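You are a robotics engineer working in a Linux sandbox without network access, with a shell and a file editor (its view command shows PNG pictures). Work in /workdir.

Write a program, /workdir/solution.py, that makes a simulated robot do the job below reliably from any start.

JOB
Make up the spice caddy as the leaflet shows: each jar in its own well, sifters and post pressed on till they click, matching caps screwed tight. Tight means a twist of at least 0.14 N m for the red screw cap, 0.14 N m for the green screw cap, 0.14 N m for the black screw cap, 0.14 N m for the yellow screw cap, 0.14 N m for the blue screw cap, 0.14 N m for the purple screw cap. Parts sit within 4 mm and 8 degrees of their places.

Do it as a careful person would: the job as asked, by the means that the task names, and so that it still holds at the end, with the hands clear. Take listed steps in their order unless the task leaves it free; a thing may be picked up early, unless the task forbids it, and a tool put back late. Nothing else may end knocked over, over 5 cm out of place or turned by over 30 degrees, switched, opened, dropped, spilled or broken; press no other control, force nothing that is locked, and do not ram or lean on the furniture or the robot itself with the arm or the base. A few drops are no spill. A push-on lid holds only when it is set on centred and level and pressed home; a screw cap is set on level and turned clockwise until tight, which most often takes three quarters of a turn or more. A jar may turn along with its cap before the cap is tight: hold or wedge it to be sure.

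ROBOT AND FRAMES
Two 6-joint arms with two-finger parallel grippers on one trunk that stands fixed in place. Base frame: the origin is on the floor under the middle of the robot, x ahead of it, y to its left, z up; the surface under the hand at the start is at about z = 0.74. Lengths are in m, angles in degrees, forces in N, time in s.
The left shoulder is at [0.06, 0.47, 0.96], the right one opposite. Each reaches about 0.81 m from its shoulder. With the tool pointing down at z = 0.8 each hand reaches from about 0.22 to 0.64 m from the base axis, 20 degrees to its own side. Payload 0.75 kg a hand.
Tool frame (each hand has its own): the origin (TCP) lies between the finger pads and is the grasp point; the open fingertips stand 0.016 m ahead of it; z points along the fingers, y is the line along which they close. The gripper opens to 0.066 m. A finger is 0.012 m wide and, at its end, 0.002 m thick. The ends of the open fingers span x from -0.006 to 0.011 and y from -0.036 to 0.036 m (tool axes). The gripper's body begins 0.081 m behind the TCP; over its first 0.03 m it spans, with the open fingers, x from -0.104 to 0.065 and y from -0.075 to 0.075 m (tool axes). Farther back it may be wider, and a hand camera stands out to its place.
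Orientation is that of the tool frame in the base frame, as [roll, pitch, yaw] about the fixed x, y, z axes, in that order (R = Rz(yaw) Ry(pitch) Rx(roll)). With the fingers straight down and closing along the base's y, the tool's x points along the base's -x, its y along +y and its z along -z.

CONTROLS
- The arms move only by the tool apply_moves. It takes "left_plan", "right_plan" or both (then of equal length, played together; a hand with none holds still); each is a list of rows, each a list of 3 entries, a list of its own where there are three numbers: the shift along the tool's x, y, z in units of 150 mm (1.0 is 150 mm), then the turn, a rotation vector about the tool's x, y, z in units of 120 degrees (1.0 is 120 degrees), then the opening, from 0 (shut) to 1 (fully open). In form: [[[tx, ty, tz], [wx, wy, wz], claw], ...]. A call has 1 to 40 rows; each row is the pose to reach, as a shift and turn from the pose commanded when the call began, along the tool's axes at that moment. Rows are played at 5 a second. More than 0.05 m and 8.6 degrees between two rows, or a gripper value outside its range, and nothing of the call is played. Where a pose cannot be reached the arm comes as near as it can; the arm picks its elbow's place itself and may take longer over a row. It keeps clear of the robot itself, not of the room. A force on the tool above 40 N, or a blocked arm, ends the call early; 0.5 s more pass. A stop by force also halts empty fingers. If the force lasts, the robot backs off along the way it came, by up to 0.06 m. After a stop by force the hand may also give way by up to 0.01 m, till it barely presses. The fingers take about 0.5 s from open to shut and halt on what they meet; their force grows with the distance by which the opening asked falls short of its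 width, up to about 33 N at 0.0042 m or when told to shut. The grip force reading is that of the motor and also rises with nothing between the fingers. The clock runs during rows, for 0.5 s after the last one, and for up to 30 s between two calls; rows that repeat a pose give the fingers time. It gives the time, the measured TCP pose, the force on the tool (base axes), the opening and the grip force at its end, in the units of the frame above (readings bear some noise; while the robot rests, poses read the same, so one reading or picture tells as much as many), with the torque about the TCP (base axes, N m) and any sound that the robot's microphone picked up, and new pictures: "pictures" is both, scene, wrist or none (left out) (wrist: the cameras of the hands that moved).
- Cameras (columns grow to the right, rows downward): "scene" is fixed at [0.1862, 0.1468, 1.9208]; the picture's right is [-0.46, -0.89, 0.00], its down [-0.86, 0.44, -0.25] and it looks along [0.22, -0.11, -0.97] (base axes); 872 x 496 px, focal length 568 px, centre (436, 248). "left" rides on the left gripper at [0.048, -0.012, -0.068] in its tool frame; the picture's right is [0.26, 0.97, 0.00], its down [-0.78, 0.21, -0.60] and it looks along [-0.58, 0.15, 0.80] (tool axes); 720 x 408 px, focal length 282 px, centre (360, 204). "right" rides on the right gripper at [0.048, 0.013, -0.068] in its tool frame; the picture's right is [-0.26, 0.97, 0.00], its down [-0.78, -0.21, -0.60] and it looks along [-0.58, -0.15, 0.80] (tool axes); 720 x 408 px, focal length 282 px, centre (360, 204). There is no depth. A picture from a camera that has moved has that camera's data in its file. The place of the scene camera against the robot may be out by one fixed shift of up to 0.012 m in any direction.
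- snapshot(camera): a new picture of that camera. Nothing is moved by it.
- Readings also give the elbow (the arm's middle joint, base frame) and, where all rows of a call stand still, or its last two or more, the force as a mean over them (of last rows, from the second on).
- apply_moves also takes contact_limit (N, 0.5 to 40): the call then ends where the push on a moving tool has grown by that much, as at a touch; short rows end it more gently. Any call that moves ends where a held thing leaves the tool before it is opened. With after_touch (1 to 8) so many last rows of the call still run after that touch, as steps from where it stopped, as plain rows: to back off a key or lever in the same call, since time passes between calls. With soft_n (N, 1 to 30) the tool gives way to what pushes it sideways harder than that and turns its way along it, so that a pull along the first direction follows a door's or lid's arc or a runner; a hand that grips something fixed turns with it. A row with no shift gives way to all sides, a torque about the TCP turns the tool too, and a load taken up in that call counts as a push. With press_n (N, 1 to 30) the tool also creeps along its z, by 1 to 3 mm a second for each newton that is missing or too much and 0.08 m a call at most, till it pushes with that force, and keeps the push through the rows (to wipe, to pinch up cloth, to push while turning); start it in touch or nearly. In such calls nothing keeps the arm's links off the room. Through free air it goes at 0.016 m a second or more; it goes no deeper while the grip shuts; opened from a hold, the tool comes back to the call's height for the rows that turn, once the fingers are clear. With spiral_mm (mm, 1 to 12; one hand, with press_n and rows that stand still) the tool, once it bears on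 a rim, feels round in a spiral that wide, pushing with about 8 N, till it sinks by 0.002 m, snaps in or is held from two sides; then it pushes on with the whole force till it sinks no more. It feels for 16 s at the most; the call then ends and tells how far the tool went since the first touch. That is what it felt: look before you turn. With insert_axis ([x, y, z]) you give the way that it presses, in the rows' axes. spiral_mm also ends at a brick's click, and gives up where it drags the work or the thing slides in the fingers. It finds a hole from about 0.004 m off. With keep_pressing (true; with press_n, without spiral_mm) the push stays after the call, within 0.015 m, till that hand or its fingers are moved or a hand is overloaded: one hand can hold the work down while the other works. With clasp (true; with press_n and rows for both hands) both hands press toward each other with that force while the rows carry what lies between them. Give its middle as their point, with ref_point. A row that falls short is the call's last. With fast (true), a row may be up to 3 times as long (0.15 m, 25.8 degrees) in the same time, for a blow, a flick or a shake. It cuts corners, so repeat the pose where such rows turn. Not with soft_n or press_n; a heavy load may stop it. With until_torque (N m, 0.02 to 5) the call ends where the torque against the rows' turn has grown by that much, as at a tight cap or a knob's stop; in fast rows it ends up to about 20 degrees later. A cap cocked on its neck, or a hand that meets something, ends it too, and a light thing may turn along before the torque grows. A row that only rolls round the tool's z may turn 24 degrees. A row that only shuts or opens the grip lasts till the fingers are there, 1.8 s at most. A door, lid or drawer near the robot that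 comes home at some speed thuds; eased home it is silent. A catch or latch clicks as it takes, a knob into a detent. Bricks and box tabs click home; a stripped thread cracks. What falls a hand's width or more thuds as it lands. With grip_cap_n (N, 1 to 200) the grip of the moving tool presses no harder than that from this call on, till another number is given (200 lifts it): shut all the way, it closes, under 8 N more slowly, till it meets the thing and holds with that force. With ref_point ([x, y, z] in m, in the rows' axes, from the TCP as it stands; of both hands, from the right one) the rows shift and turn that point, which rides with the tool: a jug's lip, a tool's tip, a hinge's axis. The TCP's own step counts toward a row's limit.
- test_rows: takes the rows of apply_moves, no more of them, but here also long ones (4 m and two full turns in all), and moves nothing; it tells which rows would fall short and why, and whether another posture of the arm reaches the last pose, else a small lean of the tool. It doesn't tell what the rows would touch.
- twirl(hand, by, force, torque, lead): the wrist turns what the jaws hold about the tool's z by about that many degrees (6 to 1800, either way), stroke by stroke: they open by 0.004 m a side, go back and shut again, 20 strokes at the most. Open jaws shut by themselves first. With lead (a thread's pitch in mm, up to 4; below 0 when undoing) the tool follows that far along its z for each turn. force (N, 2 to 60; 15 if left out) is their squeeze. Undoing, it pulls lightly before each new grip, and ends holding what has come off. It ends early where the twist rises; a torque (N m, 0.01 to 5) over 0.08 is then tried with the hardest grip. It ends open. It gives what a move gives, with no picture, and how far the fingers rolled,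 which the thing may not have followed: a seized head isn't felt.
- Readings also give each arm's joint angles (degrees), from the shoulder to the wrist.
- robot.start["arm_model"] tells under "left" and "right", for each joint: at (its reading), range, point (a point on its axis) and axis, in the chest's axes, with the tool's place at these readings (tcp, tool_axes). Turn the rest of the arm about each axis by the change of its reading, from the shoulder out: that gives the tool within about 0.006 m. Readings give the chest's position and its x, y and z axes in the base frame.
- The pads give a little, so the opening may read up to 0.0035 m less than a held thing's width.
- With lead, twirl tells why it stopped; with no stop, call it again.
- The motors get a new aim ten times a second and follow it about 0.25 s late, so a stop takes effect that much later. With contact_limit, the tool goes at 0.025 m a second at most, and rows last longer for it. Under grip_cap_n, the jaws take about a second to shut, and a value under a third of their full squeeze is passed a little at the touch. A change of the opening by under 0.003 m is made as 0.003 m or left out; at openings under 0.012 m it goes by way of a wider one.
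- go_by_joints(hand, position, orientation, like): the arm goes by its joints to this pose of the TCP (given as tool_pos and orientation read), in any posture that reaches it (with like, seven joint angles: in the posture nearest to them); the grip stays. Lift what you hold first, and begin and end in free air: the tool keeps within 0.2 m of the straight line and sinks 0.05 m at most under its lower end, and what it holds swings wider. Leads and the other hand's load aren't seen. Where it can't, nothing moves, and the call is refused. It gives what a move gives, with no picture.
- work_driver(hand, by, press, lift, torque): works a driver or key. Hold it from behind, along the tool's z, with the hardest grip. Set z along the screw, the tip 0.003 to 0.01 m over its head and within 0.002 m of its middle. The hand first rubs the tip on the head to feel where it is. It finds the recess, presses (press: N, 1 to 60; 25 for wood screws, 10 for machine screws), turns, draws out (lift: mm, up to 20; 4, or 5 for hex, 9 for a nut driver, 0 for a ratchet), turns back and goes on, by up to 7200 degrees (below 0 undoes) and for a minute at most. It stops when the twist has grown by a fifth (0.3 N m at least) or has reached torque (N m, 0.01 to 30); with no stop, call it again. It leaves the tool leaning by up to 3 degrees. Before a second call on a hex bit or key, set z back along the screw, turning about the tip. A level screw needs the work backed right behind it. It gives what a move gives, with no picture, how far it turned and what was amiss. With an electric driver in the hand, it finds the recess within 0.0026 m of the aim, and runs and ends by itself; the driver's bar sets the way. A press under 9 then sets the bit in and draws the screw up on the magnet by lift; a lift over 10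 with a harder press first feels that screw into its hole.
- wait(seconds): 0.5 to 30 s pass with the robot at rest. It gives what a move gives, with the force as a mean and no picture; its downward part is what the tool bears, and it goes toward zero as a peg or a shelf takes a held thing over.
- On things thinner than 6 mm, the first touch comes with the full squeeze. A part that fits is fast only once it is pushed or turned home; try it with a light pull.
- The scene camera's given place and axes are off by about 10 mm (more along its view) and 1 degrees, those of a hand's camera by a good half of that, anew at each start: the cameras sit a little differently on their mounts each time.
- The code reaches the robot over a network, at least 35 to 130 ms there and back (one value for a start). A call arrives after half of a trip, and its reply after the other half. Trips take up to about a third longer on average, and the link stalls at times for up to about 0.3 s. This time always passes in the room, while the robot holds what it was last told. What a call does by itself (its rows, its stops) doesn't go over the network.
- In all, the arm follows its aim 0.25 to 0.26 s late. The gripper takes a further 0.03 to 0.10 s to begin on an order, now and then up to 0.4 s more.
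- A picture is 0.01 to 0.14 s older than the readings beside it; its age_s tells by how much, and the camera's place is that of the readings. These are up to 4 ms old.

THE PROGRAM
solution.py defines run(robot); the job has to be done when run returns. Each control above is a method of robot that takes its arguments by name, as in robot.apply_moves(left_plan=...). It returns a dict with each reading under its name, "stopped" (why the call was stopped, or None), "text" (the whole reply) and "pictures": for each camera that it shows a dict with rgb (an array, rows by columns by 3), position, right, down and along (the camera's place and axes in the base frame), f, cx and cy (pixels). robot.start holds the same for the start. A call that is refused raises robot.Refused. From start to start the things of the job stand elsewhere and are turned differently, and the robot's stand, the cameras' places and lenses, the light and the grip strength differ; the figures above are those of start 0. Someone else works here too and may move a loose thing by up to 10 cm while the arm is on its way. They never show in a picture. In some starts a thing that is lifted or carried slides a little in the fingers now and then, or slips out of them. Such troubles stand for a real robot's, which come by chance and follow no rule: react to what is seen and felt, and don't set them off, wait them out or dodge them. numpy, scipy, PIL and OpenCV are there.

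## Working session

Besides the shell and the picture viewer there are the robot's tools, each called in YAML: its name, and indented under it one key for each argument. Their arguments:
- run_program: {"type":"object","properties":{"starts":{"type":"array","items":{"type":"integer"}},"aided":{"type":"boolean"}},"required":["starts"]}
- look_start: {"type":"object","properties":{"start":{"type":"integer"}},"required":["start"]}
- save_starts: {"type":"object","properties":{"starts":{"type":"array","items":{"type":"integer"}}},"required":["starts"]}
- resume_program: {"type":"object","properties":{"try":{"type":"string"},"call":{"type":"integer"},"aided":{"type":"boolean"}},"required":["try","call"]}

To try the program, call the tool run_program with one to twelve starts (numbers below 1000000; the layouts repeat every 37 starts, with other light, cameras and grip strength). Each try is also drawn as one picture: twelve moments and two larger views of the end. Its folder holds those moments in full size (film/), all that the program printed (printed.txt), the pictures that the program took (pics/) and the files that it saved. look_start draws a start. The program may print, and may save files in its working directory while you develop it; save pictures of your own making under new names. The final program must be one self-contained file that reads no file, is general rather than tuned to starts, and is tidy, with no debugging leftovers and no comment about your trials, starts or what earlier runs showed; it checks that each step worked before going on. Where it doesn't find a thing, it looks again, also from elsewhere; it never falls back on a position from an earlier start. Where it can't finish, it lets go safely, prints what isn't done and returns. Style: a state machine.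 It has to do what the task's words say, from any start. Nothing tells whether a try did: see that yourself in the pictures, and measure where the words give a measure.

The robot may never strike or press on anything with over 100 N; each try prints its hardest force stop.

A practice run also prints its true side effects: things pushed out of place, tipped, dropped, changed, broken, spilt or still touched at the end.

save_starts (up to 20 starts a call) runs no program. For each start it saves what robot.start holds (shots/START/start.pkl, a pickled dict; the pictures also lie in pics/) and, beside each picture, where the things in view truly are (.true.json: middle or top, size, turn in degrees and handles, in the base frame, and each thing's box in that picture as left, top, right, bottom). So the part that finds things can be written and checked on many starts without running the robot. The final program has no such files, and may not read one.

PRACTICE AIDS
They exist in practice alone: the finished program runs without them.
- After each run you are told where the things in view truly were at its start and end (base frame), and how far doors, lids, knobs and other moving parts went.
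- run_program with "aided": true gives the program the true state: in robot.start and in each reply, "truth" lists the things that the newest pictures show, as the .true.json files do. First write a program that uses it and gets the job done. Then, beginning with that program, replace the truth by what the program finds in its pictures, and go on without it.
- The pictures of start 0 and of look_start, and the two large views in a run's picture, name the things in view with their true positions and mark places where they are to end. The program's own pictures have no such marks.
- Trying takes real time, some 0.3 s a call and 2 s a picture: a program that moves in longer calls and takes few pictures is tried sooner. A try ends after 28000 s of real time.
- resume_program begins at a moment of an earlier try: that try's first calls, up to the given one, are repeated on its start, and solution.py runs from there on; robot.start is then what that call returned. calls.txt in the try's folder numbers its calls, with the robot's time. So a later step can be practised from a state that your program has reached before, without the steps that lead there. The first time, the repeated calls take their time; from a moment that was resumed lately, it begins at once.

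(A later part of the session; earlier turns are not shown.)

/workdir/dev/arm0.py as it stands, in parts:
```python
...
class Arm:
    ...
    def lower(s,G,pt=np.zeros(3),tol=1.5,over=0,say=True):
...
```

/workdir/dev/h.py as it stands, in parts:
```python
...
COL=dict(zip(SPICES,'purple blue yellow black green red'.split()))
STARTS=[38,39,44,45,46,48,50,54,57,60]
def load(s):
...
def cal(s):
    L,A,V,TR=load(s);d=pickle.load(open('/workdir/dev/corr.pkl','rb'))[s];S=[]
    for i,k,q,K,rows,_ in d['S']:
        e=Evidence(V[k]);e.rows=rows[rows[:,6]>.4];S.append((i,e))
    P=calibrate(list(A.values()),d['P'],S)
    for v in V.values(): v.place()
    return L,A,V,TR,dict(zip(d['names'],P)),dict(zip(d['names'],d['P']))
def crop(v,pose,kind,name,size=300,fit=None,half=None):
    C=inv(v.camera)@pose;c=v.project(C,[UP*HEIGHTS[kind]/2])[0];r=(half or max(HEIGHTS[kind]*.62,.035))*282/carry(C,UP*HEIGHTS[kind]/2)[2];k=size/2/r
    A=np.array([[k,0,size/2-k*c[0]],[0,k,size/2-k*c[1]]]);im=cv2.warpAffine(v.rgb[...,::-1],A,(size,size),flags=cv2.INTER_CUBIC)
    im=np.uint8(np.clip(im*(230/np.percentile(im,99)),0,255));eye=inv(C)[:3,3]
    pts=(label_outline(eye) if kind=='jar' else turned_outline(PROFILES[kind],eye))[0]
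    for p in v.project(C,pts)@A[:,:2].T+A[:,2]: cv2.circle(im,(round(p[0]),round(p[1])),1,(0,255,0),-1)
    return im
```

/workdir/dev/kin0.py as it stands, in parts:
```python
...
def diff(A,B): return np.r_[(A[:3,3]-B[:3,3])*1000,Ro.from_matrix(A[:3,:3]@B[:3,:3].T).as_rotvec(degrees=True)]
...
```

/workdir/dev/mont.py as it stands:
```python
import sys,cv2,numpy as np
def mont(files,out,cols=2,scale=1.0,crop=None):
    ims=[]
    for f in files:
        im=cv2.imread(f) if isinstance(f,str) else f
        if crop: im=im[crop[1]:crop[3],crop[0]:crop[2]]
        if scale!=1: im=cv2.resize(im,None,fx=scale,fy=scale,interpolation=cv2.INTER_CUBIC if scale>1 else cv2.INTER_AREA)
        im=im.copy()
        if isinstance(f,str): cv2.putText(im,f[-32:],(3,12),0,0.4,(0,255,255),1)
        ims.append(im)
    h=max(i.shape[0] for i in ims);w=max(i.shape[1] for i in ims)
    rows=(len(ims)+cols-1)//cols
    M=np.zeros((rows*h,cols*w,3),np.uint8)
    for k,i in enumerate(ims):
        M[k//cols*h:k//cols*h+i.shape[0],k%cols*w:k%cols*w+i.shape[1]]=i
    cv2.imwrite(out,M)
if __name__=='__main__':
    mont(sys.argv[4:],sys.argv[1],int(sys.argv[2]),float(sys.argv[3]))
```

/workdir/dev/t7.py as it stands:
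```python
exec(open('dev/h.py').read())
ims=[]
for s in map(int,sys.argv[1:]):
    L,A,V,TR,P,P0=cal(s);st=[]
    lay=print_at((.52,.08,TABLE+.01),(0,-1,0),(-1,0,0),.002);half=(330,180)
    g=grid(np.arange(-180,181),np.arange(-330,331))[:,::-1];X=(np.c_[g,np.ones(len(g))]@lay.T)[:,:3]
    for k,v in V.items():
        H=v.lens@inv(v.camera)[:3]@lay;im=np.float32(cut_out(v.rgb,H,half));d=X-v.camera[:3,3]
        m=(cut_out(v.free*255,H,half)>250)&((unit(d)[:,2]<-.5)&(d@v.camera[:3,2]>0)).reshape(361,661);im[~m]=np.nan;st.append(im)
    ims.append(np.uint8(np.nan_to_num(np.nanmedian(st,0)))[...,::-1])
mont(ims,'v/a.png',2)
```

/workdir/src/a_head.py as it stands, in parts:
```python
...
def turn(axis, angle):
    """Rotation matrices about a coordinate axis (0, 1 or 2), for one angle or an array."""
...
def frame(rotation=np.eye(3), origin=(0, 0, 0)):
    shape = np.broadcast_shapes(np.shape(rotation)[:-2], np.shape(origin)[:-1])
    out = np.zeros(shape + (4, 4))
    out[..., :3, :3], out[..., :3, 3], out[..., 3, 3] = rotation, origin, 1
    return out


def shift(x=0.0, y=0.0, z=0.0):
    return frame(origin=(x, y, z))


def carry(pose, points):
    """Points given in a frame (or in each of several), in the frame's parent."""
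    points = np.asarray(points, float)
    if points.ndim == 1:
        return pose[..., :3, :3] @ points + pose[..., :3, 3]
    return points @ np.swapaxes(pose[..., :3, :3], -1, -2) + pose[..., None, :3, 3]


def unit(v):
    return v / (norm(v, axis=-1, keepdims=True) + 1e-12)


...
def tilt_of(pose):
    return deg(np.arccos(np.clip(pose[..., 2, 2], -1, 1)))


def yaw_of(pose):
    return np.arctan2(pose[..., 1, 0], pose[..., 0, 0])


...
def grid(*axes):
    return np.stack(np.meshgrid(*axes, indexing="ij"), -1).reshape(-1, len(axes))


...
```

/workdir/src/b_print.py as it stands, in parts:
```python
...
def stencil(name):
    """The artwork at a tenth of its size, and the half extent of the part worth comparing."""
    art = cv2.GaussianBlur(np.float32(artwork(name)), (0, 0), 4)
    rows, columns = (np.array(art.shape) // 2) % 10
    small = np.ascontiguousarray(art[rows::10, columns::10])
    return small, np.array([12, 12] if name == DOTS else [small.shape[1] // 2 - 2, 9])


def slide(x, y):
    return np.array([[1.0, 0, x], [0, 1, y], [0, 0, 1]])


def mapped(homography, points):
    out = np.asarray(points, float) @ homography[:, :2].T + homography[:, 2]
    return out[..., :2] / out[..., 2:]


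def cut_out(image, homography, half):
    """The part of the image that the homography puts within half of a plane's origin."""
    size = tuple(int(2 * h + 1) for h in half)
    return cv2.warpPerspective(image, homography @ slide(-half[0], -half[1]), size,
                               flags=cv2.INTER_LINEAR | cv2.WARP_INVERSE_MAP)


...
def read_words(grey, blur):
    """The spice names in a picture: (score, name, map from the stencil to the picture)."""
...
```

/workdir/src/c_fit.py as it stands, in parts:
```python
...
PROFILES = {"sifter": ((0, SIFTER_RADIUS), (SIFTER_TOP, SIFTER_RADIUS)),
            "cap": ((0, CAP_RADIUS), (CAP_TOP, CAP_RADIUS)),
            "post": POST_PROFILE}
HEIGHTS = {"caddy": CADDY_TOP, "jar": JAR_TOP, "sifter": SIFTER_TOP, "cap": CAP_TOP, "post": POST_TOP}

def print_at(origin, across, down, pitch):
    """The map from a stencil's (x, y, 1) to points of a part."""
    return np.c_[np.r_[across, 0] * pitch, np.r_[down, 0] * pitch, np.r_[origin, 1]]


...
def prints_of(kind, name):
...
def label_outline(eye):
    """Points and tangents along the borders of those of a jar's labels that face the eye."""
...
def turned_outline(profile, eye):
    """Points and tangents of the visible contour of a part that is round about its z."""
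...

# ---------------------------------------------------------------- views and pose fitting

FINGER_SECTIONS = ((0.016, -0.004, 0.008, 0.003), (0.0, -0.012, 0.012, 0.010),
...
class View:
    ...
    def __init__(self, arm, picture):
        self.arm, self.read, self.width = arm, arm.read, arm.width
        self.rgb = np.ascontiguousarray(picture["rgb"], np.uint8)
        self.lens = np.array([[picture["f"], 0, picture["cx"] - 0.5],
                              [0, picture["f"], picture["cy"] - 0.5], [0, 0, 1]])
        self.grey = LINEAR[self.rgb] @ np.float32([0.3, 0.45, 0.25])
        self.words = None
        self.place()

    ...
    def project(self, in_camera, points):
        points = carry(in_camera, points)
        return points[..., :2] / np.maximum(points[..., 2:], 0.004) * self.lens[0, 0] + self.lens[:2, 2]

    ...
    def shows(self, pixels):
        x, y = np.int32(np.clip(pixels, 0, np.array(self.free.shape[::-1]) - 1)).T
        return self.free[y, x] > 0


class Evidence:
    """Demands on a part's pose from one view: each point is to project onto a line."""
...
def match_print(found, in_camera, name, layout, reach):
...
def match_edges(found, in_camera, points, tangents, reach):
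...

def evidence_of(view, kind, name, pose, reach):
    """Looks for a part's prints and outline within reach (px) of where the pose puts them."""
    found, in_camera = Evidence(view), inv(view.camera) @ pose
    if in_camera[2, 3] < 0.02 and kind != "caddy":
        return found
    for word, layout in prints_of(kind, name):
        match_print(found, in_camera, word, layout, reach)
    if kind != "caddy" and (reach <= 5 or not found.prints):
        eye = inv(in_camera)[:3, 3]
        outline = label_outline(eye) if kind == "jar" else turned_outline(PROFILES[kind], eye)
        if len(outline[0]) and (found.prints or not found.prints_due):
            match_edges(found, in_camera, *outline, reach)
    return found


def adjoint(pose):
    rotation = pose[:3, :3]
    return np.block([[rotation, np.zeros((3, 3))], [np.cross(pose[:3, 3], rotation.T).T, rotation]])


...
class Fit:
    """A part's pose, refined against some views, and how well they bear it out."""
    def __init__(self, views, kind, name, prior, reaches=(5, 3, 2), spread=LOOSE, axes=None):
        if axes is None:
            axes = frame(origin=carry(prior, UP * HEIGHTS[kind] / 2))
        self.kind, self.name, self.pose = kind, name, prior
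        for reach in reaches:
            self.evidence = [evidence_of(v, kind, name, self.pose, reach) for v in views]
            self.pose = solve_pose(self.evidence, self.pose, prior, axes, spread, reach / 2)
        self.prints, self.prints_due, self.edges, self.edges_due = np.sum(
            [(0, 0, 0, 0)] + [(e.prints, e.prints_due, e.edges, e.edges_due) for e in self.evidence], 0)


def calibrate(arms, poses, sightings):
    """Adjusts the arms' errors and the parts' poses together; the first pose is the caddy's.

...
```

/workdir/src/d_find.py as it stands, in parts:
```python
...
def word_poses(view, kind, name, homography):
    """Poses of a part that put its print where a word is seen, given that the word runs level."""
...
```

View /workdir/v/a.png

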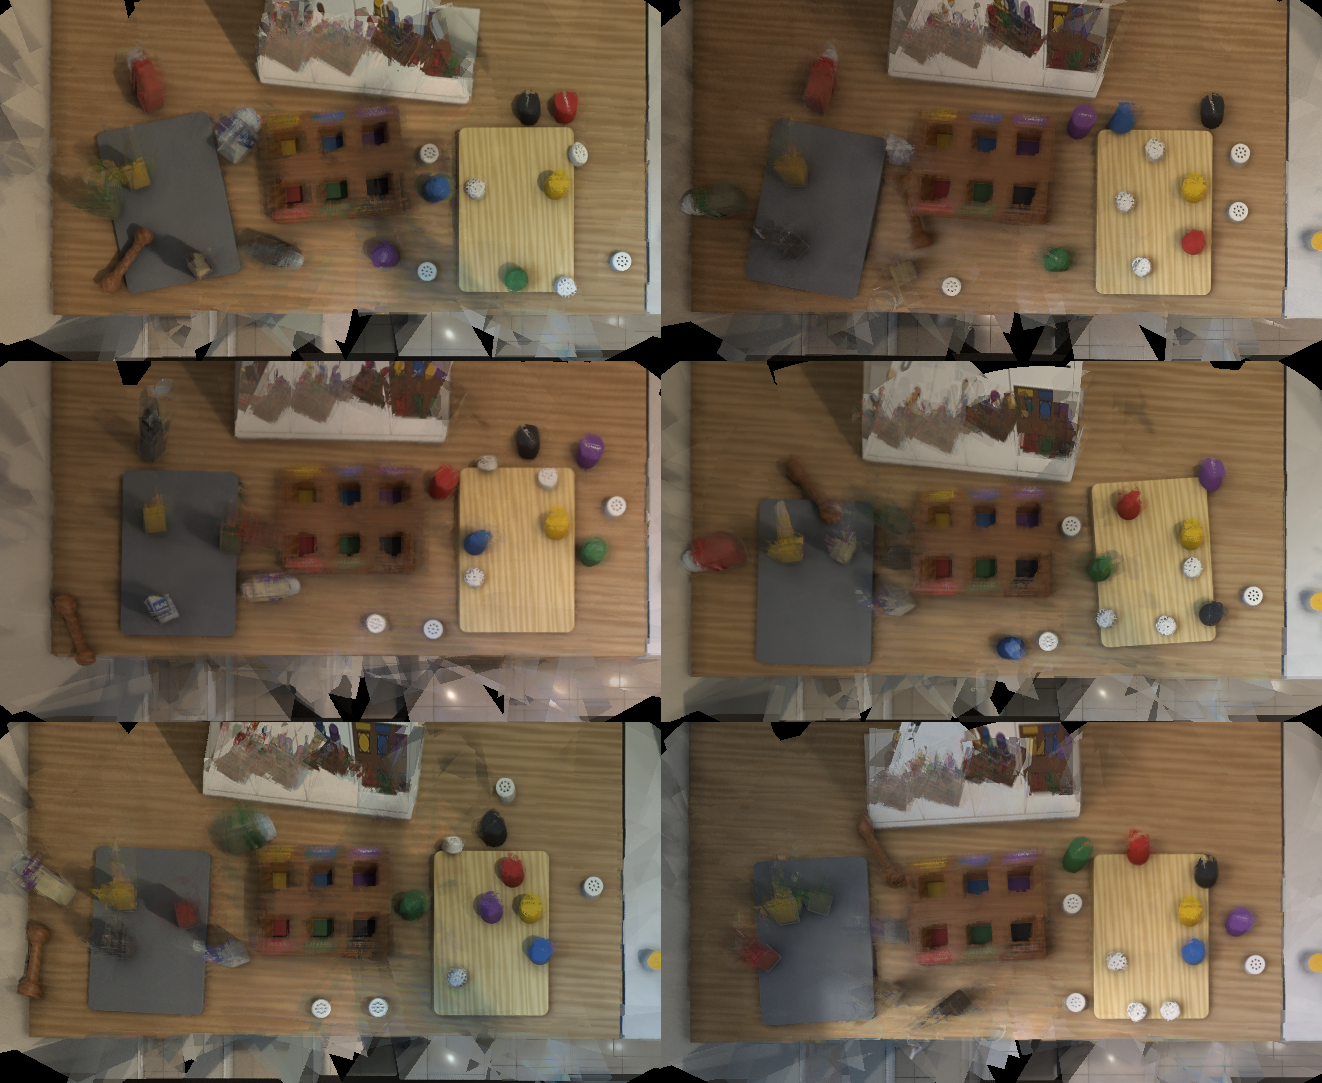

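```bash
cd /workdir
python3 - <<'EOF'
s=open('src/c_fit.py').read()
s=s.replace('''            "post": POST_PROFILE}
''','''            "post": POST_PROFILE,
            "neck": ((JAR_BODY, .019), (.0955, .019), (.096, .0165), (JAR_TOP, .0165))}
''')
s=s.replace('''# ---------------------------------------------------------------- views and pose fitting
''','''def outline_of(kind, eye):
    if kind != "jar":
        return turned_outline(PROFILES[kind], eye)
    points, tangents = turned_outline(PROFILES["neck"], eye)
    beyond = (points[:, 2] > 0.09) & (unit(points[:, :2]) @ unit(eye[:2]) < 0.3)
    return [np.r_[a, b[beyond]] for a, b in zip(label_outline(eye), (points, tangents))]


@lru_cache(None)
def hull_of(kind):
    """Points spread over a part's surface."""
    if kind == "caddy":
        points = grid(np.linspace(-1, 1, 17), np.linspace(-1, 1, 13), (0.15, 1))
        return points[abs(points[:, :2]).max(1) == 1] * np.r_[CADDY_HALF, CADDY_TOP]
    if kind == "jar":
        body = grid((-1, 0, 1), (-1, 0, 1), np.linspace(0, 1, 4)) * (JAR_HALF, JAR_HALF, JAR_BODY)
        return np.r_[body, hull_of("neck")]
    z, r = np.array(PROFILES[kind]).T
    heights = np.linspace(z[0], z[-1], 2 + int((z[-1] - z[0]) / 0.012))
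    around = turn(2, np.arange(12) * np.pi / 6)[:, :, 0]
    return np.concatenate([around * np.interp(h, z, r) + UP * h for h in heights])


def centre_of(kind, pose):
    return carry(pose, UP * HEIGHTS[kind] / 2)


def floor_of(kind, pose):
    """The height of a part's lowest point above the table."""
    return carry(pose, hull_of(kind))[..., 2].min(-1) - TABLE


# ---------------------------------------------------------------- views and pose fitting
''')
a=s.index('def evidence_of');b=s.index('def adjoint')
s=s[:a]+'''def evidence_of(view, kind, name, pose, reach):
    """Looks for a part's prints and outline within reach (mm) of where the pose puts them."""
    found, in_camera = Evidence(view), inv(view.camera) @ pose
    if kind != "caddy" and not view.shows(view.project(in_camera, hull_of(kind))).any():
        return found
    depth = max(centre_of(kind, in_camera)[2], 0.12 if kind == "caddy" else 0.07)
    pixels = max(2, round(reach * 0.001 * view.lens[0, 0] / depth))
    for word, layout in prints_of(kind, name):
        match_print(found, in_camera, word, layout, pixels)
    if kind == "post" or (kind != "caddy" and reach <= 4 and (found.prints or not found.prints_due)):
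        match_edges(found, in_camera, *outline_of(kind, inv(in_camera)[:3, 3]), pixels)
    return found


'''+s[b:]
s=s.replace("axes = frame(origin=carry(prior, UP * HEIGHTS[kind] / 2))","axes = frame(origin=centre_of(kind, prior))")
s=s.replace('''for e in self.evidence], 0)
''','''for e in self.evidence], 0)
        self.witnesses = sum(e.prints > 0.3 or e.edges > 15 for e in self.evidence)
        self.outline = self.edges / (self.edges_due + 5)
        self.support = self.prints + (self.edges - 0.3 * self.edges_due) / 20
''')
open('src/c_fit.py','w').write(s)
s=open('src/d_find.py').read()
s+='''def explained(view, pixel, parts):
    """Whether a print of one of the parts lies at this pixel."""
    spots = [(p.pose @ layout)[:3, 2] for p in parts for _, layout in prints_of(p.kind, p.name)]
    return bool(spots) and norm(view.project(inv(view.camera), spots) - pixel, axis=1).min() < 7


def level_map(view, middle, pitch, half):
    """The map from a level grid round a point to the picture, and which cells are seen well."""
    layout = print_at(middle, (1, 0, 0), (0, 1, 0), pitch)
    homography = view.lens @ inv(view.camera)[:3] @ layout
    x, y, z = middle - view.camera[:3, 3]
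    x, y = x + pitch * np.arange(-half[0], half[0] + 1), y + pitch * np.arange(-half[1], half[1] + 1)[:, None]
    ahead = x * view.camera[0, 2] + y * view.camera[1, 2] + z * view.camera[2, 2] > 0
    return homography, ahead & (x * x + y * y < 3 * z * z) & (cut_out(view.free * 255, homography, half) > 250)


def peaks_in(scores, least, apart):
    """Rows and columns of the local maxima above least, the best first."""
    tops = np.argwhere((scores > least) & (scores >= cv2.dilate(scores, np.ones((apart, apart)))))
    return tops[np.argsort(-scores[tuple(tops.T)])]


def guesses_in(view, kind, name):
    """(score, pixel, pose) for each place in a view where the part's print seems to be."""
    if kind != "sifter":
        if view.words is None:
            view.words = read_words(view.grey, view.arm.blur)
        return [(score, homography[:2, 2], pose) for score, word, homography in view.words
                if word == name or kind == "caddy" for pose in word_poses(view, kind, word, homography)]
    if view.dots is None:
        middle = np.r_[carry(view.camera, UP * 0.15)[:2], TABLE + SIFTER_TOP + PAD / 2]
        homography, seen = level_map(view, middle, 0.001, (230, 230))
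        flat = cut_out(view.grey, homography, (245, 245))
        sheet = cv2.GaussianBlur(np.pad(stencil(DOTS)[0], 10, "edge"), (0, 0), 1.0)
        yaws = rad([0, 11.25, 22.5, 33.75])
        scores = np.array([cv2.matchTemplate(flat, cut_out(sheet, slide(24, 24) @ turn(2, -yaw), (15, 15)),
                                             cv2.TM_CCOEFF_NORMED) * seen for yaw in yaws])
        view.dots = [(scores[:, row, column].max(), mapped(homography, (column - 230, row - 230)),
                      frame(turn(2, yaws[scores[:, row, column].argmax()]),
                            middle + np.r_[column - 230, row - 230, 0] / 1000 - UP * SIFTER_TOP))
                     for row, column in peaks_in(scores.max(0), 0.6, 25)[:8]]
    return view.dots


def credible(fit):
    """Whether the fit is that of a real part which rests on something."""
    least_outline = {"jar": 0.25, "cap": 0.4, "sifter": 0.4, "post": 0.45}[fit.kind]
    return (fit.witnesses >= 2 and fit.outline > least_outline and (fit.prints > 1.2 or fit.kind == "post")
            and -0.005 < floor_of(fit.kind, fit.pose) < 0.135)


def find_by_print(views, kind, name, others):
    """The best supported fit of a jar, cap or sifter that is none of the other parts."""
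    guesses = sorted(((score, view, pixel, pose) for view in views
                      for score, pixel, pose in guesses_in(view, kind, name)), key=lambda g: -g[0])
    fits, tried = [], 0
    for _, view, pixel, pose in guesses:
        if not -0.03 < floor_of(kind, pose) < 0.14 or explained(view, pixel, others + fits):
            continue
        fit = Fit([view], kind, name, pose, (4, 3))
        if fit.prints > 0.4:
            fit = Fit(views, kind, name, fit.pose, (14, 6, 3, 2))
            apart = [norm(centre_of(kind, fit.pose) - centre_of(p.kind, p.pose)) for p in others]
            if credible(fit) and min(apart, default=1) > 0.02:
                fits.append(fit)
        tried += 1
        if tried > 12 or (fits and kind == "sifter"):
            break
    return max(fits, key=lambda f: f.support, default=None)


'''
open('src/d_find.py','w').write(s)
s=open('src/c_fit.py').read()
s=s.replace("self.words = None","self.words = self.dots = None")
open('src/c_fit.py','w').write(s)
EOF
cat > dev/t8.py <<'EOF'
exec(open('dev/h.py').read())
from types import SimpleNamespace as NS
OUT={}
for s in (list(map(int,sys.argv[1:])) or STARTS):
    L,A,V,TR,P,P0=cal(s);t=time.time();off=(P['caddy','']-P0['caddy',''])[:3,3];known=[NS(kind='caddy',name='',pose=P['caddy',''])];vs=list(V.values());o=[]
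    for kind in('cap','jar','sifter'):
        for n in SPICES:
            f=find_by_print(vs,kind,n,known)
            if f is None: o.append(f'MISS {kind} {n}');continue
            known.append(f);c=centre_of(kind,f.pose)-off
            tr=[t for k,t in TR.items() if k==COL[n]+' screw cap' and kind=='cap' or k==f'square {n.lower()} jar' and kind=='jar' or kind=='sifter' and 'sifter' in k]
            e=min([norm(t['centre']-c) for t in tr],default=-.001)*1000
            if e>6 or f.outline<.45 or f.prints<3: o.append(f'{kind} {n} e{e:.0f} p{f.prints:.1f}/{f.prints_due:.0f} o{f.outline:.2f} w{f.witnesses} fl{floor_of(kind,f.pose)*1000:.0f} t{tilt_of(f.pose):.0f}')
    print(s,round(time.time()-t),' | '.join(o));OUT[s]=[(k.kind,k.name,k.pose) for k in known]
if len(sys.argv)<2: pickle.dump(OUT,open('dev/found.pkl','wb'))
EOF
python3 dev/t8.py
```

```text
38 4 jar MUSTARD e1 p2.9/3 o0.86 w14 fl10 t1 | jar PAPRIKA e1 p2.0/2 o0.78 w15 fl-0 t90 | sifter MUSTARD e2 p2.0/2 o0.88 w7 fl-2 t2 | MISS sifter PAPRIKA
39 3 cap PEPPER e6 p2.5/2 o0.94 w15 fl-0 t1 | MISS jar SALT | MISS jar MUSTARD | jar PEPPER e4 p2.2/3 o0.82 w10 fl9 t1 | jar THYME e6 p4.6/5 o0.87 w8 fl-1 t89 | sifter ONION e120 p7.5/8 o0.84 w13 fl10 t1 | sifter PEPPER e2 p3.0/3 o0.79 w7 fl-1 t2 | sifter THYME e6 p3.7/4 o0.92 w12 fl-0 t1
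44 3 cap ONION e-1 p2.0/2 o0.94 w15 fl-1 t2 | jar MUSTARD e1 p2.5/2 o0.80 w14 fl10 t1 | jar PEPPER e1 p2.5/2 o0.82 w11 fl1 t1 | sifter PEPPER e1 p2.8/3 o0.75 w11 fl-1 t3 | MISS sifter THYME | MISS sifter PAPRIKA
45 4 jar ONION e20 p7.2/14 o0.41 w11 fl-2 t52 | jar MUSTARD e2 p2.9/4 o0.81 w11 fl11 t0 | jar PAPRIKA e2 p2.0/2 o0.75 w11 fl0 t89
46 3 cap PEPPER e1 p1.8/2 o0.92 w18 fl-0 t1 | jar ONION e1 p2.5/4 o0.79 w9 fl-0 t90 | MISS jar MUSTARD | jar PEPPER e1 p1.3/2 o0.80 w13 fl9 t1 | MISS sifter THYME | MISS sifter PAPRIKA
48 4 cap PAPRIKA e1 p2.0/2 o0.93 w13 fl10 t1 | MISS jar MUSTARD | jar PEPPER e30 p2.6/8 o0.37 w5 fl3 t78 | jar PAPRIKA e1 p1.2/2 o0.83 w10 fl9 t0
50 3 cap PEPPER e1 p1.9/2 o0.89 w13 fl-0 t1 | cap PAPRIKA e557 p2.3/7 o0.42 w9 fl23 t28 | MISS jar ONION | jar MUSTARD e2 p2.9/3 o0.86 w12 fl10 t0 | MISS jar PEPPER | MISS jar PAPRIKA | sifter PEPPER e1 p2.0/2 o0.90 w12 fl-1 t2
54 4 cap THYME e2 p2.0/2 o0.91 w12 fl0 t2 | jar PAPRIKA e26 p2.0/4 o0.40 w6 fl5 t66 | sifter PEPPER e90 p3.0/3 o0.88 w13 fl-1 t3 | MISS sifter PAPRIKA
57 4 jar MUSTARD e2 p1.8/3 o0.80 w11 fl10 t0 | jar PAPRIKA e4 p1.5/2 o0.80 w6 fl1 t90 | sifter PEPPER e2 p2.0/2 o0.83 w8 fl-1 t1 | MISS sifter PAPRIKA
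60 4 sifter SALT e205 p1.3/2 o0.91 w18 fl9 t1
```

```bash
cd /workdir; python3 - <<'EOF'
s=open('src/d_find.py').read()
a=s.index('    least_outline');b=s.index('            and -0.005')
s=s[:a]+'''    return (fit.witnesses >= 2 and fit.outline > 0.56 and (fit.prints > 0.7 or fit.kind == "post")
'''+s[b:]
s=s.replace("if fit.prints > 0.4:\n","if fit.prints > 0.4:\n            tried += 1\n").replace("        tried += 1\n        if tried","        if tried")
open('src/d_find.py','w').write(s)
EOF
sed -i 's/e>6 or f.outline<.45 or f.prints<3/e>8 or f.outline<.72 or f.prints<1.5/' dev/t8.py; python3 dev/t8.py; python3 dev/t7.py 50 54 57 60 2>/dev/null
```

```text
38 5 MISS sifter PAPRIKA
39 4 cap SALT e-1 p1.1/2 o0.89 w13 fl1 t18 | MISS jar MUSTARD | sifter ONION e120 p7.5/8 o0.84 w13 fl10 t1
44 4 MISS sifter THYME | MISS sifter PAPRIKA
45 4 
46 3 MISS jar MUSTARD | jar PEPPER e1 p1.3/2 o0.80 w13 fl9 t1 | MISS sifter THYME | MISS sifter PAPRIKA
48 4 MISS jar MUSTARD | jar PAPRIKA e1 p1.2/2 o0.83 w10 fl9 t0
50 3 MISS cap PAPRIKA | MISS jar ONION | MISS jar PEPPER
54 3 sifter PEPPER e90 p3.0/3 o0.88 w13 fl-1 t3 | MISS sifter PAPRIKA
57 4 MISS sifter PAPRIKA
60 4 sifter SALT e205 p1.3/2 o0.91 w18 fl9 t1 | sifter THYME e1 p5.0/5 o0.65 w10 fl-1 t3
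```

View /workdir/v/a.png

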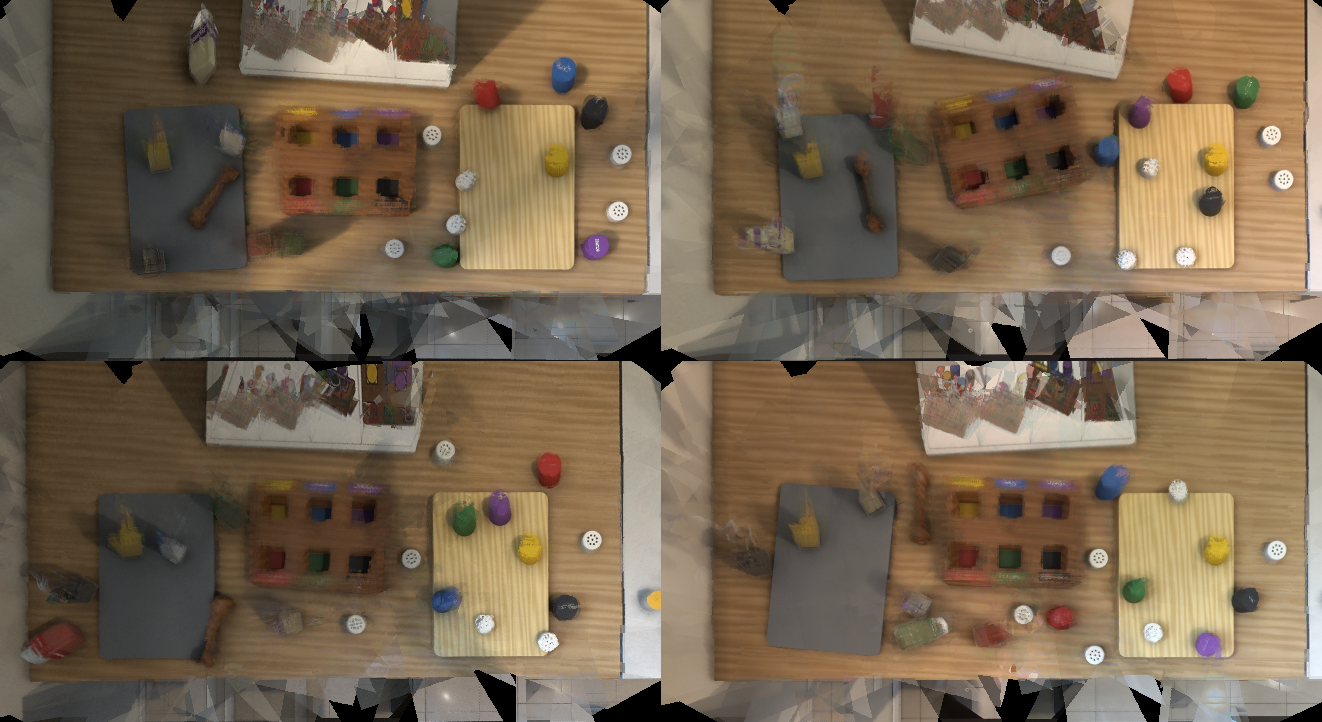

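```bash
cd /workdir; cat > dev/t9.py <<'EOF'
exec(open('dev/h.py').read())
import json
L,A,V,TR,P,P0=cal(54);p=shift(.52+(180-256)*.002,.08+(330-399)*.002,TABLE)
print([t for k,t in TR.items() if 'sifter' in k])
c=sorted((norm(v.camera[:3,3]-p[:3,3]),k) for k,v in V.items() if v.shows(v.project(inv(v.camera)@p,hull_of('sifter'))).all())
mont([crop(V[k],p,'sifter','',220) for _,k in c[:5]],'v/a.png',5)
import collections;C=collections.Counter()
for s in range(37):
    T={}
    for f in glob.glob(f'shots/{s}/pics/*.true.json'):
        j=json.load(open(f))
        for t in (j if isinstance(j,list) else j.get('things',j)): T[t['name'],tuple(t['centre'])]=t
    C.update((t['name'].split()[-1],int(t['tilt']//10*10)) for t in T.values())
print(sorted(C.items()))
EOF
python3 dev/t9.py
```

```text
[{'name': 'sifter', 'centre': [0.356, -0.193, 0.756], 'size': [0.038, 0.038, 0.012], 'yaw': 77.0, 'tilt': 0, 'foot_top_z': [0.75, 0.762]}, {'name': 'sifter', 'centre': [0.367, -0.06, 0.746], 'size': [0.038, 0.038, 0.012], 'yaw': -86.0, 'tilt': 0, 'foot_top_z': [0.74, 0.752]}, {'name': 'sifter', 'centre': [0.606, -0.482, 0.746], 'size': [0.038, 0.038, 0.012], 'yaw': -170.0, 'tilt': 0, 'foot_top_z': [0.74, 0.752]}, {'name': 'sifter', 'centre': [0.537, -0.235, 0.756], 'size': [0.038, 0.038, 0.012], 'yaw': 12.0, 'tilt': 0, 'foot_top_z': [0.75, 0.762]}, {'name': 'sifter', 'centre': [0.362, -0.31, 0.756], 'size': [0.038, 0.038, 0.012], 'yaw': -5.0, 'tilt': 0, 'foot_top_z': [0.75, 0.762]}]
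[(('caddy', 0), 37), (('cap', 0), 140), (('cap', 10), 7), (('cap', 20), 1), (('jar', 0), 172), (('jar', 10), 2), (('jar', 50), 1), (('jar', 60), 6), (('jar', 70), 1), (('jar', 90), 40), (('sifter', 0), 174), (('sifter', 10), 2), (('sifter', 20), 9)]
```

View /workdir/v/a.png

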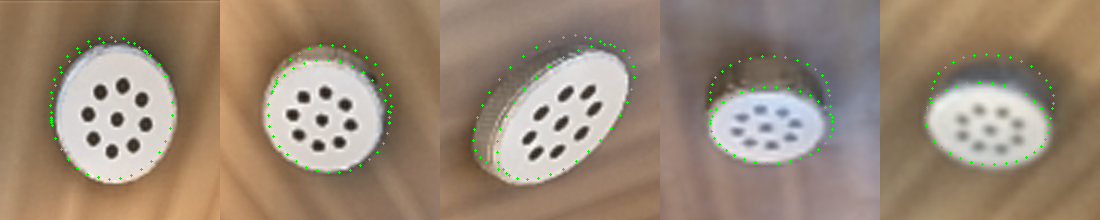

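```bash
cd /workdir; cat >> src/d_find.py <<'EOF'
MAP_MIDDLE, MAP_PITCH, MAP_HALF = np.array([0.52, 0.1]), 0.004, (100, 180)
PAD_HALF, LEAFLET_HALF = np.array([0.165, 0.115]), np.array([0.15, 0.21])


def table_map(views, height, parts):
    """Log colours of a level plane, as the median of the views; the parts are left out."""
    layers = []
    for view in views:
        homography, seen = level_map(view, np.r_[MAP_MIDDLE, TABLE + height], MAP_PITCH, MAP_HALF)
        covered = np.zeros_like(view.free)
        for part in parts:
            pixels = view.project(inv(view.camera) @ part.pose, hull_of(part.kind))
            cv2.fillConvexPoly(covered, cv2.convexHull(np.int32(pixels)), 255)
        layer = np.minimum(cut_out(cv2.blur(view.rgb, (3, 3)), homography, MAP_HALF), 254)
        layer[~seen | (cut_out(covered, homography, MAP_HALF) > 0)] = 255
        layers.append(layer)
    layers = np.sort(layers, 0)
    count = (layers < 255).sum(0, keepdims=True)
    colours = np.take_along_axis(layers, np.maximum(count - 1, 0) // 2, 0)[0]
    return np.log(np.float32(cv2.inpaint(colours, np.uint8(count[0, :, :, 0] == 0), 2, cv2.INPAINT_NS)) + 3)


def best_places(image, yaws, score_of, count, apart):
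    """The (score, pose on the table) at which score_of peaks on the table map, turned by each yaw."""
    half, maps = (max(MAP_HALF),) * 2, []
    for yaw in yaws:
        to_map = slide(*MAP_HALF) @ turn(2, yaw)
        turned = cv2.warpAffine(image, (to_map @ slide(-half[0], -half[1]))[:2], (2 * half[0] + 1,) * 2,
                                flags=cv2.INTER_LINEAR | cv2.WARP_INVERSE_MAP, borderMode=cv2.BORDER_REPLICATE)
        maps.append(cut_out(score_of(turned), slide(*half) @ turn(2, -yaw), MAP_HALF))
    best, which = np.max(maps, 0), np.argmax(maps, 0)
    return [(best[row, column],
             frame(turn(2, yaws[which[row, column]]),
                   np.r_[MAP_MIDDLE + (np.array([column, row]) - MAP_HALF) * MAP_PITCH, TABLE]))
            for row, column in peaks_in(best, 0, apart)[:count]]


def patch(image, x, y, size_x, size_y):
    """At each cell, the mean over a rectangle whose middle lies (x, y) m away."""
    x, y, size_x, size_y = np.int32(np.round(np.array([x, y, size_x, size_y]) / MAP_PITCH))
    return np.roll(cv2.blur(image, (size_x | 1, size_y | 1)), (-y, -x), (0, 1))


def find_table_edges(views, parts):
    """The x of the table's front edge and the y of the wall at its left."""
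    colours = table_map(views, 0, parts)
    wood = colours[..., 0] - colours[..., 2]
    edges = []
    for axis, sign, low, high, steps in ((0, 1, 0.13, 0.38, np.median(np.diff(wood[70:290], axis=1), 0)),
                                         (1, -1, 0.56, 0.81, np.median(np.diff(wood[:, 50:150], axis=0), 1))):
        places = MAP_MIDDLE[axis] + (np.arange(len(steps)) + 0.5 - MAP_HALF[axis]) * MAP_PITCH
        steps = np.maximum(sign * steps, 1e-6) * ((places > low) & (places < high))
        top = np.convolve(steps, (1, 1, 1), "same").argmax()
        edges.append(np.average(places[top - 1:top + 2], weights=steps[top - 1:top + 2]))
    return edges


def find_pads(colours):
    """The poses of the mat and the board, which the parts may lie on."""
    def framed(image):
        sides = [patch(image, *(out * (PAD_HALF + 0.005)), *size) - patch(image, *(out * (PAD_HALF - 0.005)), *size)
                 for out in np.r_[np.eye(2), -np.eye(2)] for size in [(1 - abs(out)) * PAD_HALF * 1.8]]
        return sum(np.sqrt(norm(side, axis=2)) for side in sides) / 4
    return [pose for score, pose in best_places(colours, rad(np.arange(-21, 22, 1.5)), framed, 2, 111)
            if score > 0.35]


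def find_leaflet(colours):
    """The pose of the middle of the leaflet's lower edge."""
    def pale_behind(image):
        return patch(image, 0.005, 0, 0, 2 * LEAFLET_HALF[1]) - patch(image, -0.005, 0, 0, 2 * LEAFLET_HALF[1])
    places = best_places(colours[..., 2] - 0.7 * colours[..., 0], rad(np.arange(-21, 22, 1.5)), pale_behind, 30, 21)
    return next((pose for _, pose in places if 0.6 < pose[0, 3] < 0.88 and -0.2 < pose[1, 3] < 0.25), None)


def find_post(views, others):
    """The best supported fit of the post, found as a lying bar that is redder than its surroundings."""
    def bar(image):
        pieces = [patch(image, x, 0, 0.03, 0.012) - np.maximum(patch(image, x, 0.026, 0.03, 0.008),
                                                              patch(image, x, -0.026, 0.03, 0.008))
                  for x in (-0.054, -0.018, 0.018, 0.054)]
        return sum(np.minimum(piece, 0.12) for piece in pieces)
    colours, fits = table_map(views, 0.022, others), []
    for _, place in best_places(colours[..., 0] - colours[..., 1], rad(np.arange(0, 180, 6)), bar, 4, 9):
        near = sorted(views, key=lambda v: norm(carry(v.camera, UP * 0.15) - place[:3, 3]))[:10]
        for end, slope in itertools.product((0, np.pi), (0, -0.2, 0.2)):
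            pose = place @ frame(turn(2, end) @ turn(1, np.pi / 2 + slope), UP * (0.02 + 0.06 * abs(slope)))
            fits.append(Fit(near, "post", "", pose @ shift(z=-POST_TOP / 2), (12, 10, 7, 5, 3, 2)))
        best = max(fits, key=lambda f: f.support)
        if credible(best):
            return best
    return None


EOF
cat > dev/t10.py <<'EOF'
exec(open('dev/h.py').read())
from types import SimpleNamespace as NS
F=pickle.load(open('dev/found.pkl','rb'));ims=[];OUT={}
for s in (list(map(int,sys.argv[1:])) or STARTS):
    L,A,V,TR,P,P0=cal(s);t=time.time();known=[NS(kind=k,name=n,pose=p) for k,n,p in F[s]];vs=list(V.values());off=(P['caddy','']-P0['caddy',''])[:3,3]
    e=find_table_edges(vs,known);col=table_map(vs,PAD,known);pads=find_pads(col);lf=find_leaflet(col);t1=time.time();f=find_post(vs,known)
    print(s,'t%.1f %.1f'%(t1-t,time.time()-t1),np.round(e-off[:2],4),len(pads),f and 'o%.2f w%d fl%.0f t%.0f'%(f.outline,f.witnesses,floor_of('post',f.pose)*1000,tilt_of(f.pose)),f and round(carry(f.pose,hull_of('post'))[:,1].max()-e[1],4))
    OUT[s]=dict(parts=F[s]+([('post','',f.pose)] if f else []),edges=e,pads=pads,leaflet=lf)
    im=np.uint8(np.clip(np.exp(col)*1.2,0,255))[...,::-1].copy();px=lambda p:np.int32(np.round((p[:,:2]-MAP_MIDDLE)/MAP_PITCH+MAP_HALF))
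    for p in pads: cv2.polylines(im,[px(carry(p,np.array([(1,1,0),(1,-1,0),(-1,-1,0),(-1,1,0)])*np.r_[PAD_HALF,0]))],True,(0,255,0))
    if lf is not None: cv2.polylines(im,[px(carry(lf,[(0,-.21,0),(0,.21,0)]))],False,(0,0,255))
    cv2.polylines(im,[px(np.array([(e[0],-.5),e,(.9,e[1])]))],False,(255,0,0))
    if f: cv2.arrowedLine(im,*map(tuple,px(carry(f.pose,[UP*0,UP*POST_TOP])).tolist()),(0,255,255))
    ims.append(im.transpose(1,0,2)[::-1,::-1])
    if s in(38,44):
        for a in range(0,60,4):
            lay=lf@shift(z=.01)@frame(turn(1,rad(a)))@print_at((0,0,.1),(0,-1,0),-UP,.002);st=[];
            for v in vs:
                H=v.lens@inv(v.camera)[:3]@lay;g=np.log(cut_out(v.grey,H,(100,45))+.01);g[cut_out(v.free,H,(100,45))==0]=np.nan;st.append(g-np.nanmean(g))
            print(a,np.nanmean(np.nanstd(st,0)).round(3),end='; ')
        print()
mont(ims,'v/a.png',4,.92)
if len(sys.argv)<2: pickle.dump(OUT,open('dev/rooms.pkl','wb'))
EOF
python3 -W ignore dev/t10.py
```

```text
38 t0.9 0.7 [0.2458 0.6438] 2 o0.73 w7 fl-3 t83 -0.1054
0 0.542; 4 0.528; 8 0.511; 12 0.49; 16 0.466; 20 0.434; 24 0.391; 28 0.33; 32 0.246; 36 0.216; 40 0.269; 44 0.324; 48 0.365; 52 0.392; 56 0.419; 
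39 t0.8 1.3 [0.2442 0.6936] 2 None None
44 t0.9 1.2 [0.2932 0.6445] 2 o0.66 w7 fl3 t89 -0.02
0 0.493; 4 0.483; 8 0.467; 12 0.444; 16 0.416; 20 0.381; 24 0.335; 28 0.276; 32 0.184; 36 0.189; 40 0.256; 44 0.311; 48 0.347; 52 0.369; 56 0.393; 
45 t0.9 1.6 [0.2454 0.6935] 2 None None
46 t0.9 1.3 [0.2456 0.6927] 2 None None
48 t0.9 1.5 [0.2455 0.6917] 2 None None
50 t0.9 0.8 [0.2944 0.6445] 2 o0.88 w7 fl10 t90 -0.2779
54 t0.9 0.7 [0.294  0.6431] 2 o0.87 w7 fl10 t90 -0.2913
57 t0.9 1.6 [0.245  0.6948] 2 None None
60 t0.9 1.1 [0.2446 0.6424] 2 o0.85 w7 fl0 t90 -0.409
```

View /workdir/v/a.png

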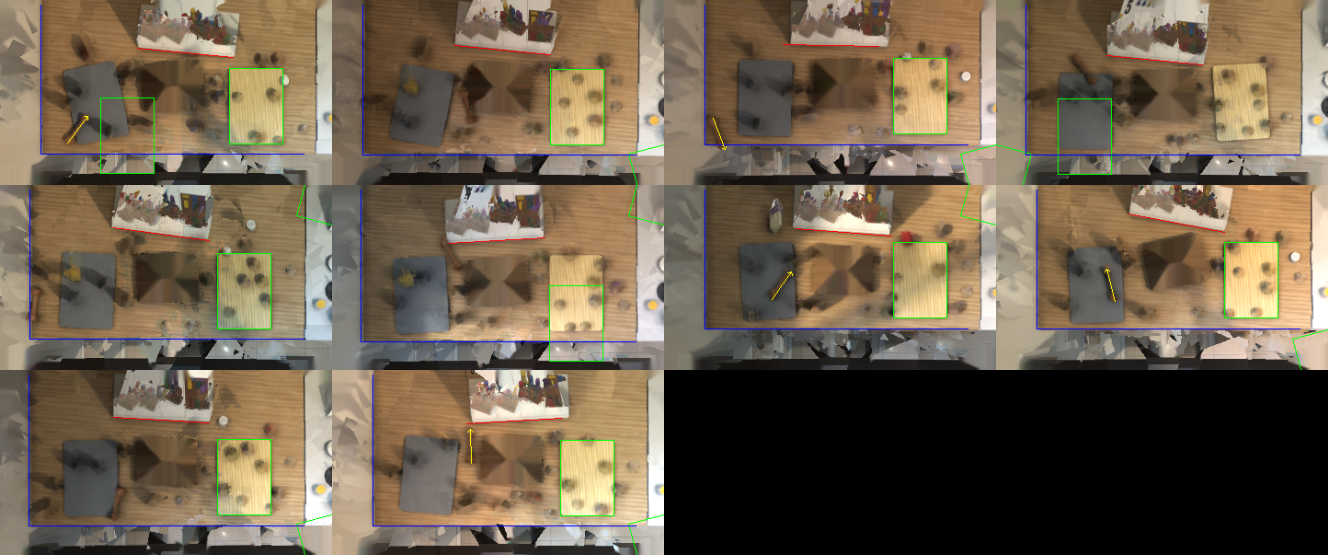

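```bash
cd /workdir; python3 - <<'EOF'
s=open('src/d_find.py').read()
s=s.replace('''def table_map(views, height, parts):
    """Log colours of a level plane, as the median of the views; the parts are left out."""''','''def table_map(views, height, parts, edges=None):
    """Log colours of a level plane: the median of the views, without the parts and cut to the table."""''')
s=s.replace('''    return np.log(np.float32(cv2.inpaint(colours, np.uint8(count[0, :, :, 0] == 0), 2, cv2.INPAINT_NS)) + 3)
''','''    blank = count[0, :, :, 0] == 0
    if edges:
        y, x = (np.indices(blank.shape).T * MAP_PITCH + (MAP_MIDDLE - np.multiply(MAP_HALF, MAP_PITCH))[::-1]).T
        blank |= (x < edges[0]) | (y > edges[1] + 0.01) | (y < edges[1] - TABLE_WIDTH + 0.02)
    colours[blank] = np.median(colours[~blank], 0)
    return np.log(np.float32(colours) + 3)
''')
s=s.replace("PAD_HALF, LEAFLET_HALF = np.array([0.165, 0.115]), np.array([0.15, 0.21])","TABLE_WIDTH, PAD_HALF, LEAFLET_HALF, LEAFLET_LEAN = 1.2, np.array([0.165, 0.115]), (0.15, 0.21), rad(34)")
s=s.replace("def find_post(views, others):","def find_post(views, others, edges):").replace("table_map(views, 0.022, others)","table_map(views, 0.022, others, edges)")
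open('src/d_find.py','w').write(s)
EOF
sed -i 's/table_map(vs,PAD,known)/table_map(vs,PAD,known,e)/; s/find_post(vs,known)/find_post(vs,known,e)/; s/if s in(38,44)/if 0/' dev/t10.py; python3 -W ignore dev/t10.py
```

```text
38 t1.0 0.8 [0.2459 0.6438] 2 o0.73 w7 fl-3 t83 -0.1054
39 t1.1 1.8 [0.2442 0.6935] 2 None None
44 t1.0 1.9 [0.2932 0.6445] 2 None None
45 t1.0 0.9 [0.2454 0.6935] 2 o0.69 w10 fl0 t85 -0.1996
46 t1.1 1.6 [0.2456 0.6927] 2 None None
48 t1.1 1.7 [0.2455 0.6917] 2 None None
50 t1.0 0.8 [0.2944 0.6445] 2 o0.88 w7 fl10 t90 -0.2779
54 t1.0 0.7 [0.294  0.6431] 2 o0.87 w6 fl10 t90 -0.291
57 t1.0 1.7 [0.245  0.6948] 2 None None
60 t1.0 0.8 [0.2446 0.6424] 2 o0.85 w7 fl0 t90 -0.409
```

View /workdir/v/a.png

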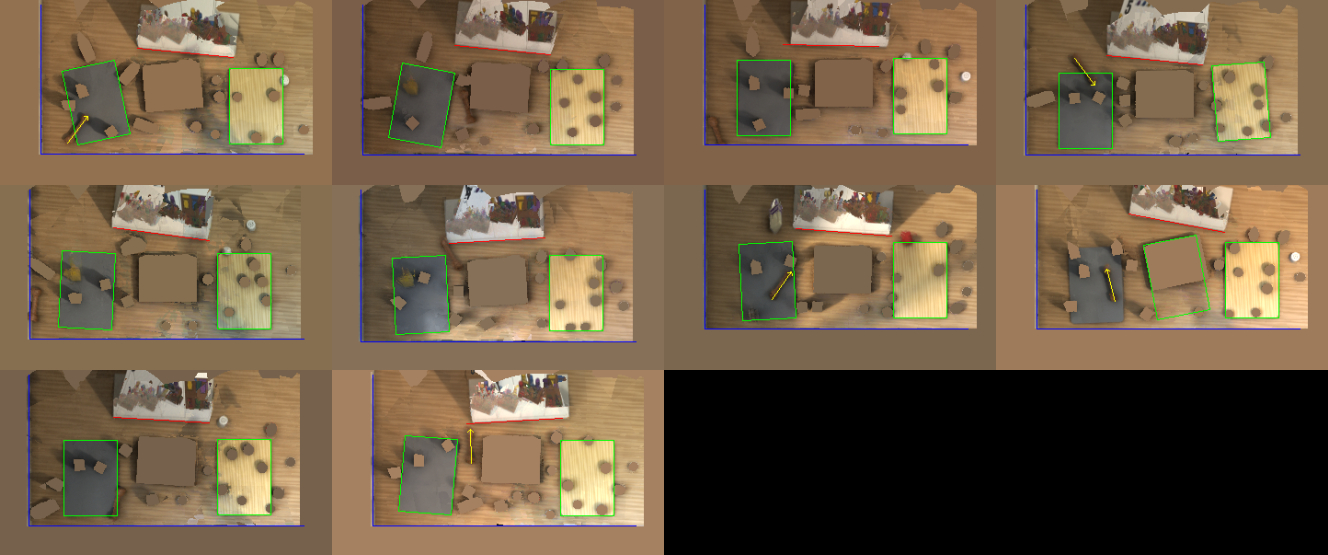

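```bash
cd /workdir; cat > dev/t11.py <<'EOF'
exec(open('dev/h.py').read())
from types import SimpleNamespace as NS
F=pickle.load(open('dev/found.pkl','rb'));ims=[]
Fit0=Fit;bp=best_places
def Fit(*a,**k): f=Fit0(*a,**k);FS.append(f);return f
def best_places(im,*a):
    o=bp(im,*a);print([(round(float(s),2),p[:2,3].round(2).tolist(),round(deg(yaw_of(p)))) for s,p in o]);ims.append(cv2.cvtColor(np.uint8(np.clip((im.T[::-1,::-1][:,:220]-np.median(im))*400+128,0,255)),cv2.COLOR_GRAY2BGR));return o
for s in (list(map(int,sys.argv[1:])) or STARTS):
    L,A,V,TR,P,P0=cal(s);known=[NS(kind=k,name=n,pose=p) for k,n,p in F[s]];vs=list(V.values());FS=[]
    e=find_table_edges(vs,known);f=find_post(vs,known,e);f=f or max(FS,key=lambda f:f.support)
    print(s,credible(f),'o%.2f w%d fl%.0f t%.0f'%(f.outline,f.witnesses,floor_of('post',f.pose)*1000,tilt_of(f.pose)),np.round([g.outline for g in FS[:12]],2))
    for ev in sorted(f.evidence,key=lambda e:-e.edges_due)[:5]: ims.append(crop(ev.view,f.pose,'post','',220))
mont(ims,'v/a.png',6)
EOF
python3 -W ignore dev/t11.py 39 44 46 48 57 50
```

```text
[(0.48, [0.28, 0.41], 90), (0.48, [0.28, 0.45], 90), (0.48, [0.28, 0.44], 90), (0.48, [0.28, 0.45], 84)]
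39 False o0.28 w4 fl-4 t90 [0.27 0.21 0.17 0.28 0.21 0.2  0.25 0.19 0.16 0.22 0.17 0.19]
[(0.47, [0.82, -0.06], 0), (0.42, [0.8, -0.09], 132), (0.37, [0.36, 0.58], 18), (0.36, [0.77, -0.07], 0)]
44 False o0.42 w6 fl2 t78 [0.38 0.37 0.41 0.37 0.42 0.27 0.31 0.34 0.29 0.24 0.22 0.3 ]
[(0.44, [0.79, 0.01], 6), (0.41, [0.28, 0.45], 90), (0.4, [0.28, 0.39], 96), (0.4, [0.8, -0.04], 132)]
46 False o0.51 w3 fl7 t80 [0.5  0.51 0.46 0.46 0.57 0.36 0.24 0.17 0.14 0.2  0.17 0.18]
[(0.48, [0.27, 0.4], 90), (0.48, [0.27, 0.38], 90), (0.43, [0.76, -0.03], 138), (0.42, [0.6, 0.3], 36)]
48 False o0.48 w6 fl-3 t94 [0.19 0.18 0.2  0.14 0.18 0.16 0.21 0.13 0.26 0.25 0.23 0.2 ]
[(0.45, [0.32, 0.31], 156), (0.44, [0.79, -0.06], 168), (0.43, [0.27, 0.4], 90), (0.42, [0.82, -0.07], 162)]
57 False o0.43 w5 fl14 t98 [0.29 0.23 0.26 0.34 0.33 0.28 0.31 0.31 0.22 0.28 0.32 0.43]
[(0.48, [0.47, 0.32], 144), (0.48, [0.48, 0.32], 144), (0.48, [0.47, 0.32], 144), (0.48, [0.48, 0.31], 144)]
50 True o0.88 w7 fl10 t90 [0.63 0.7  0.64 0.83 0.86 0.88]
```

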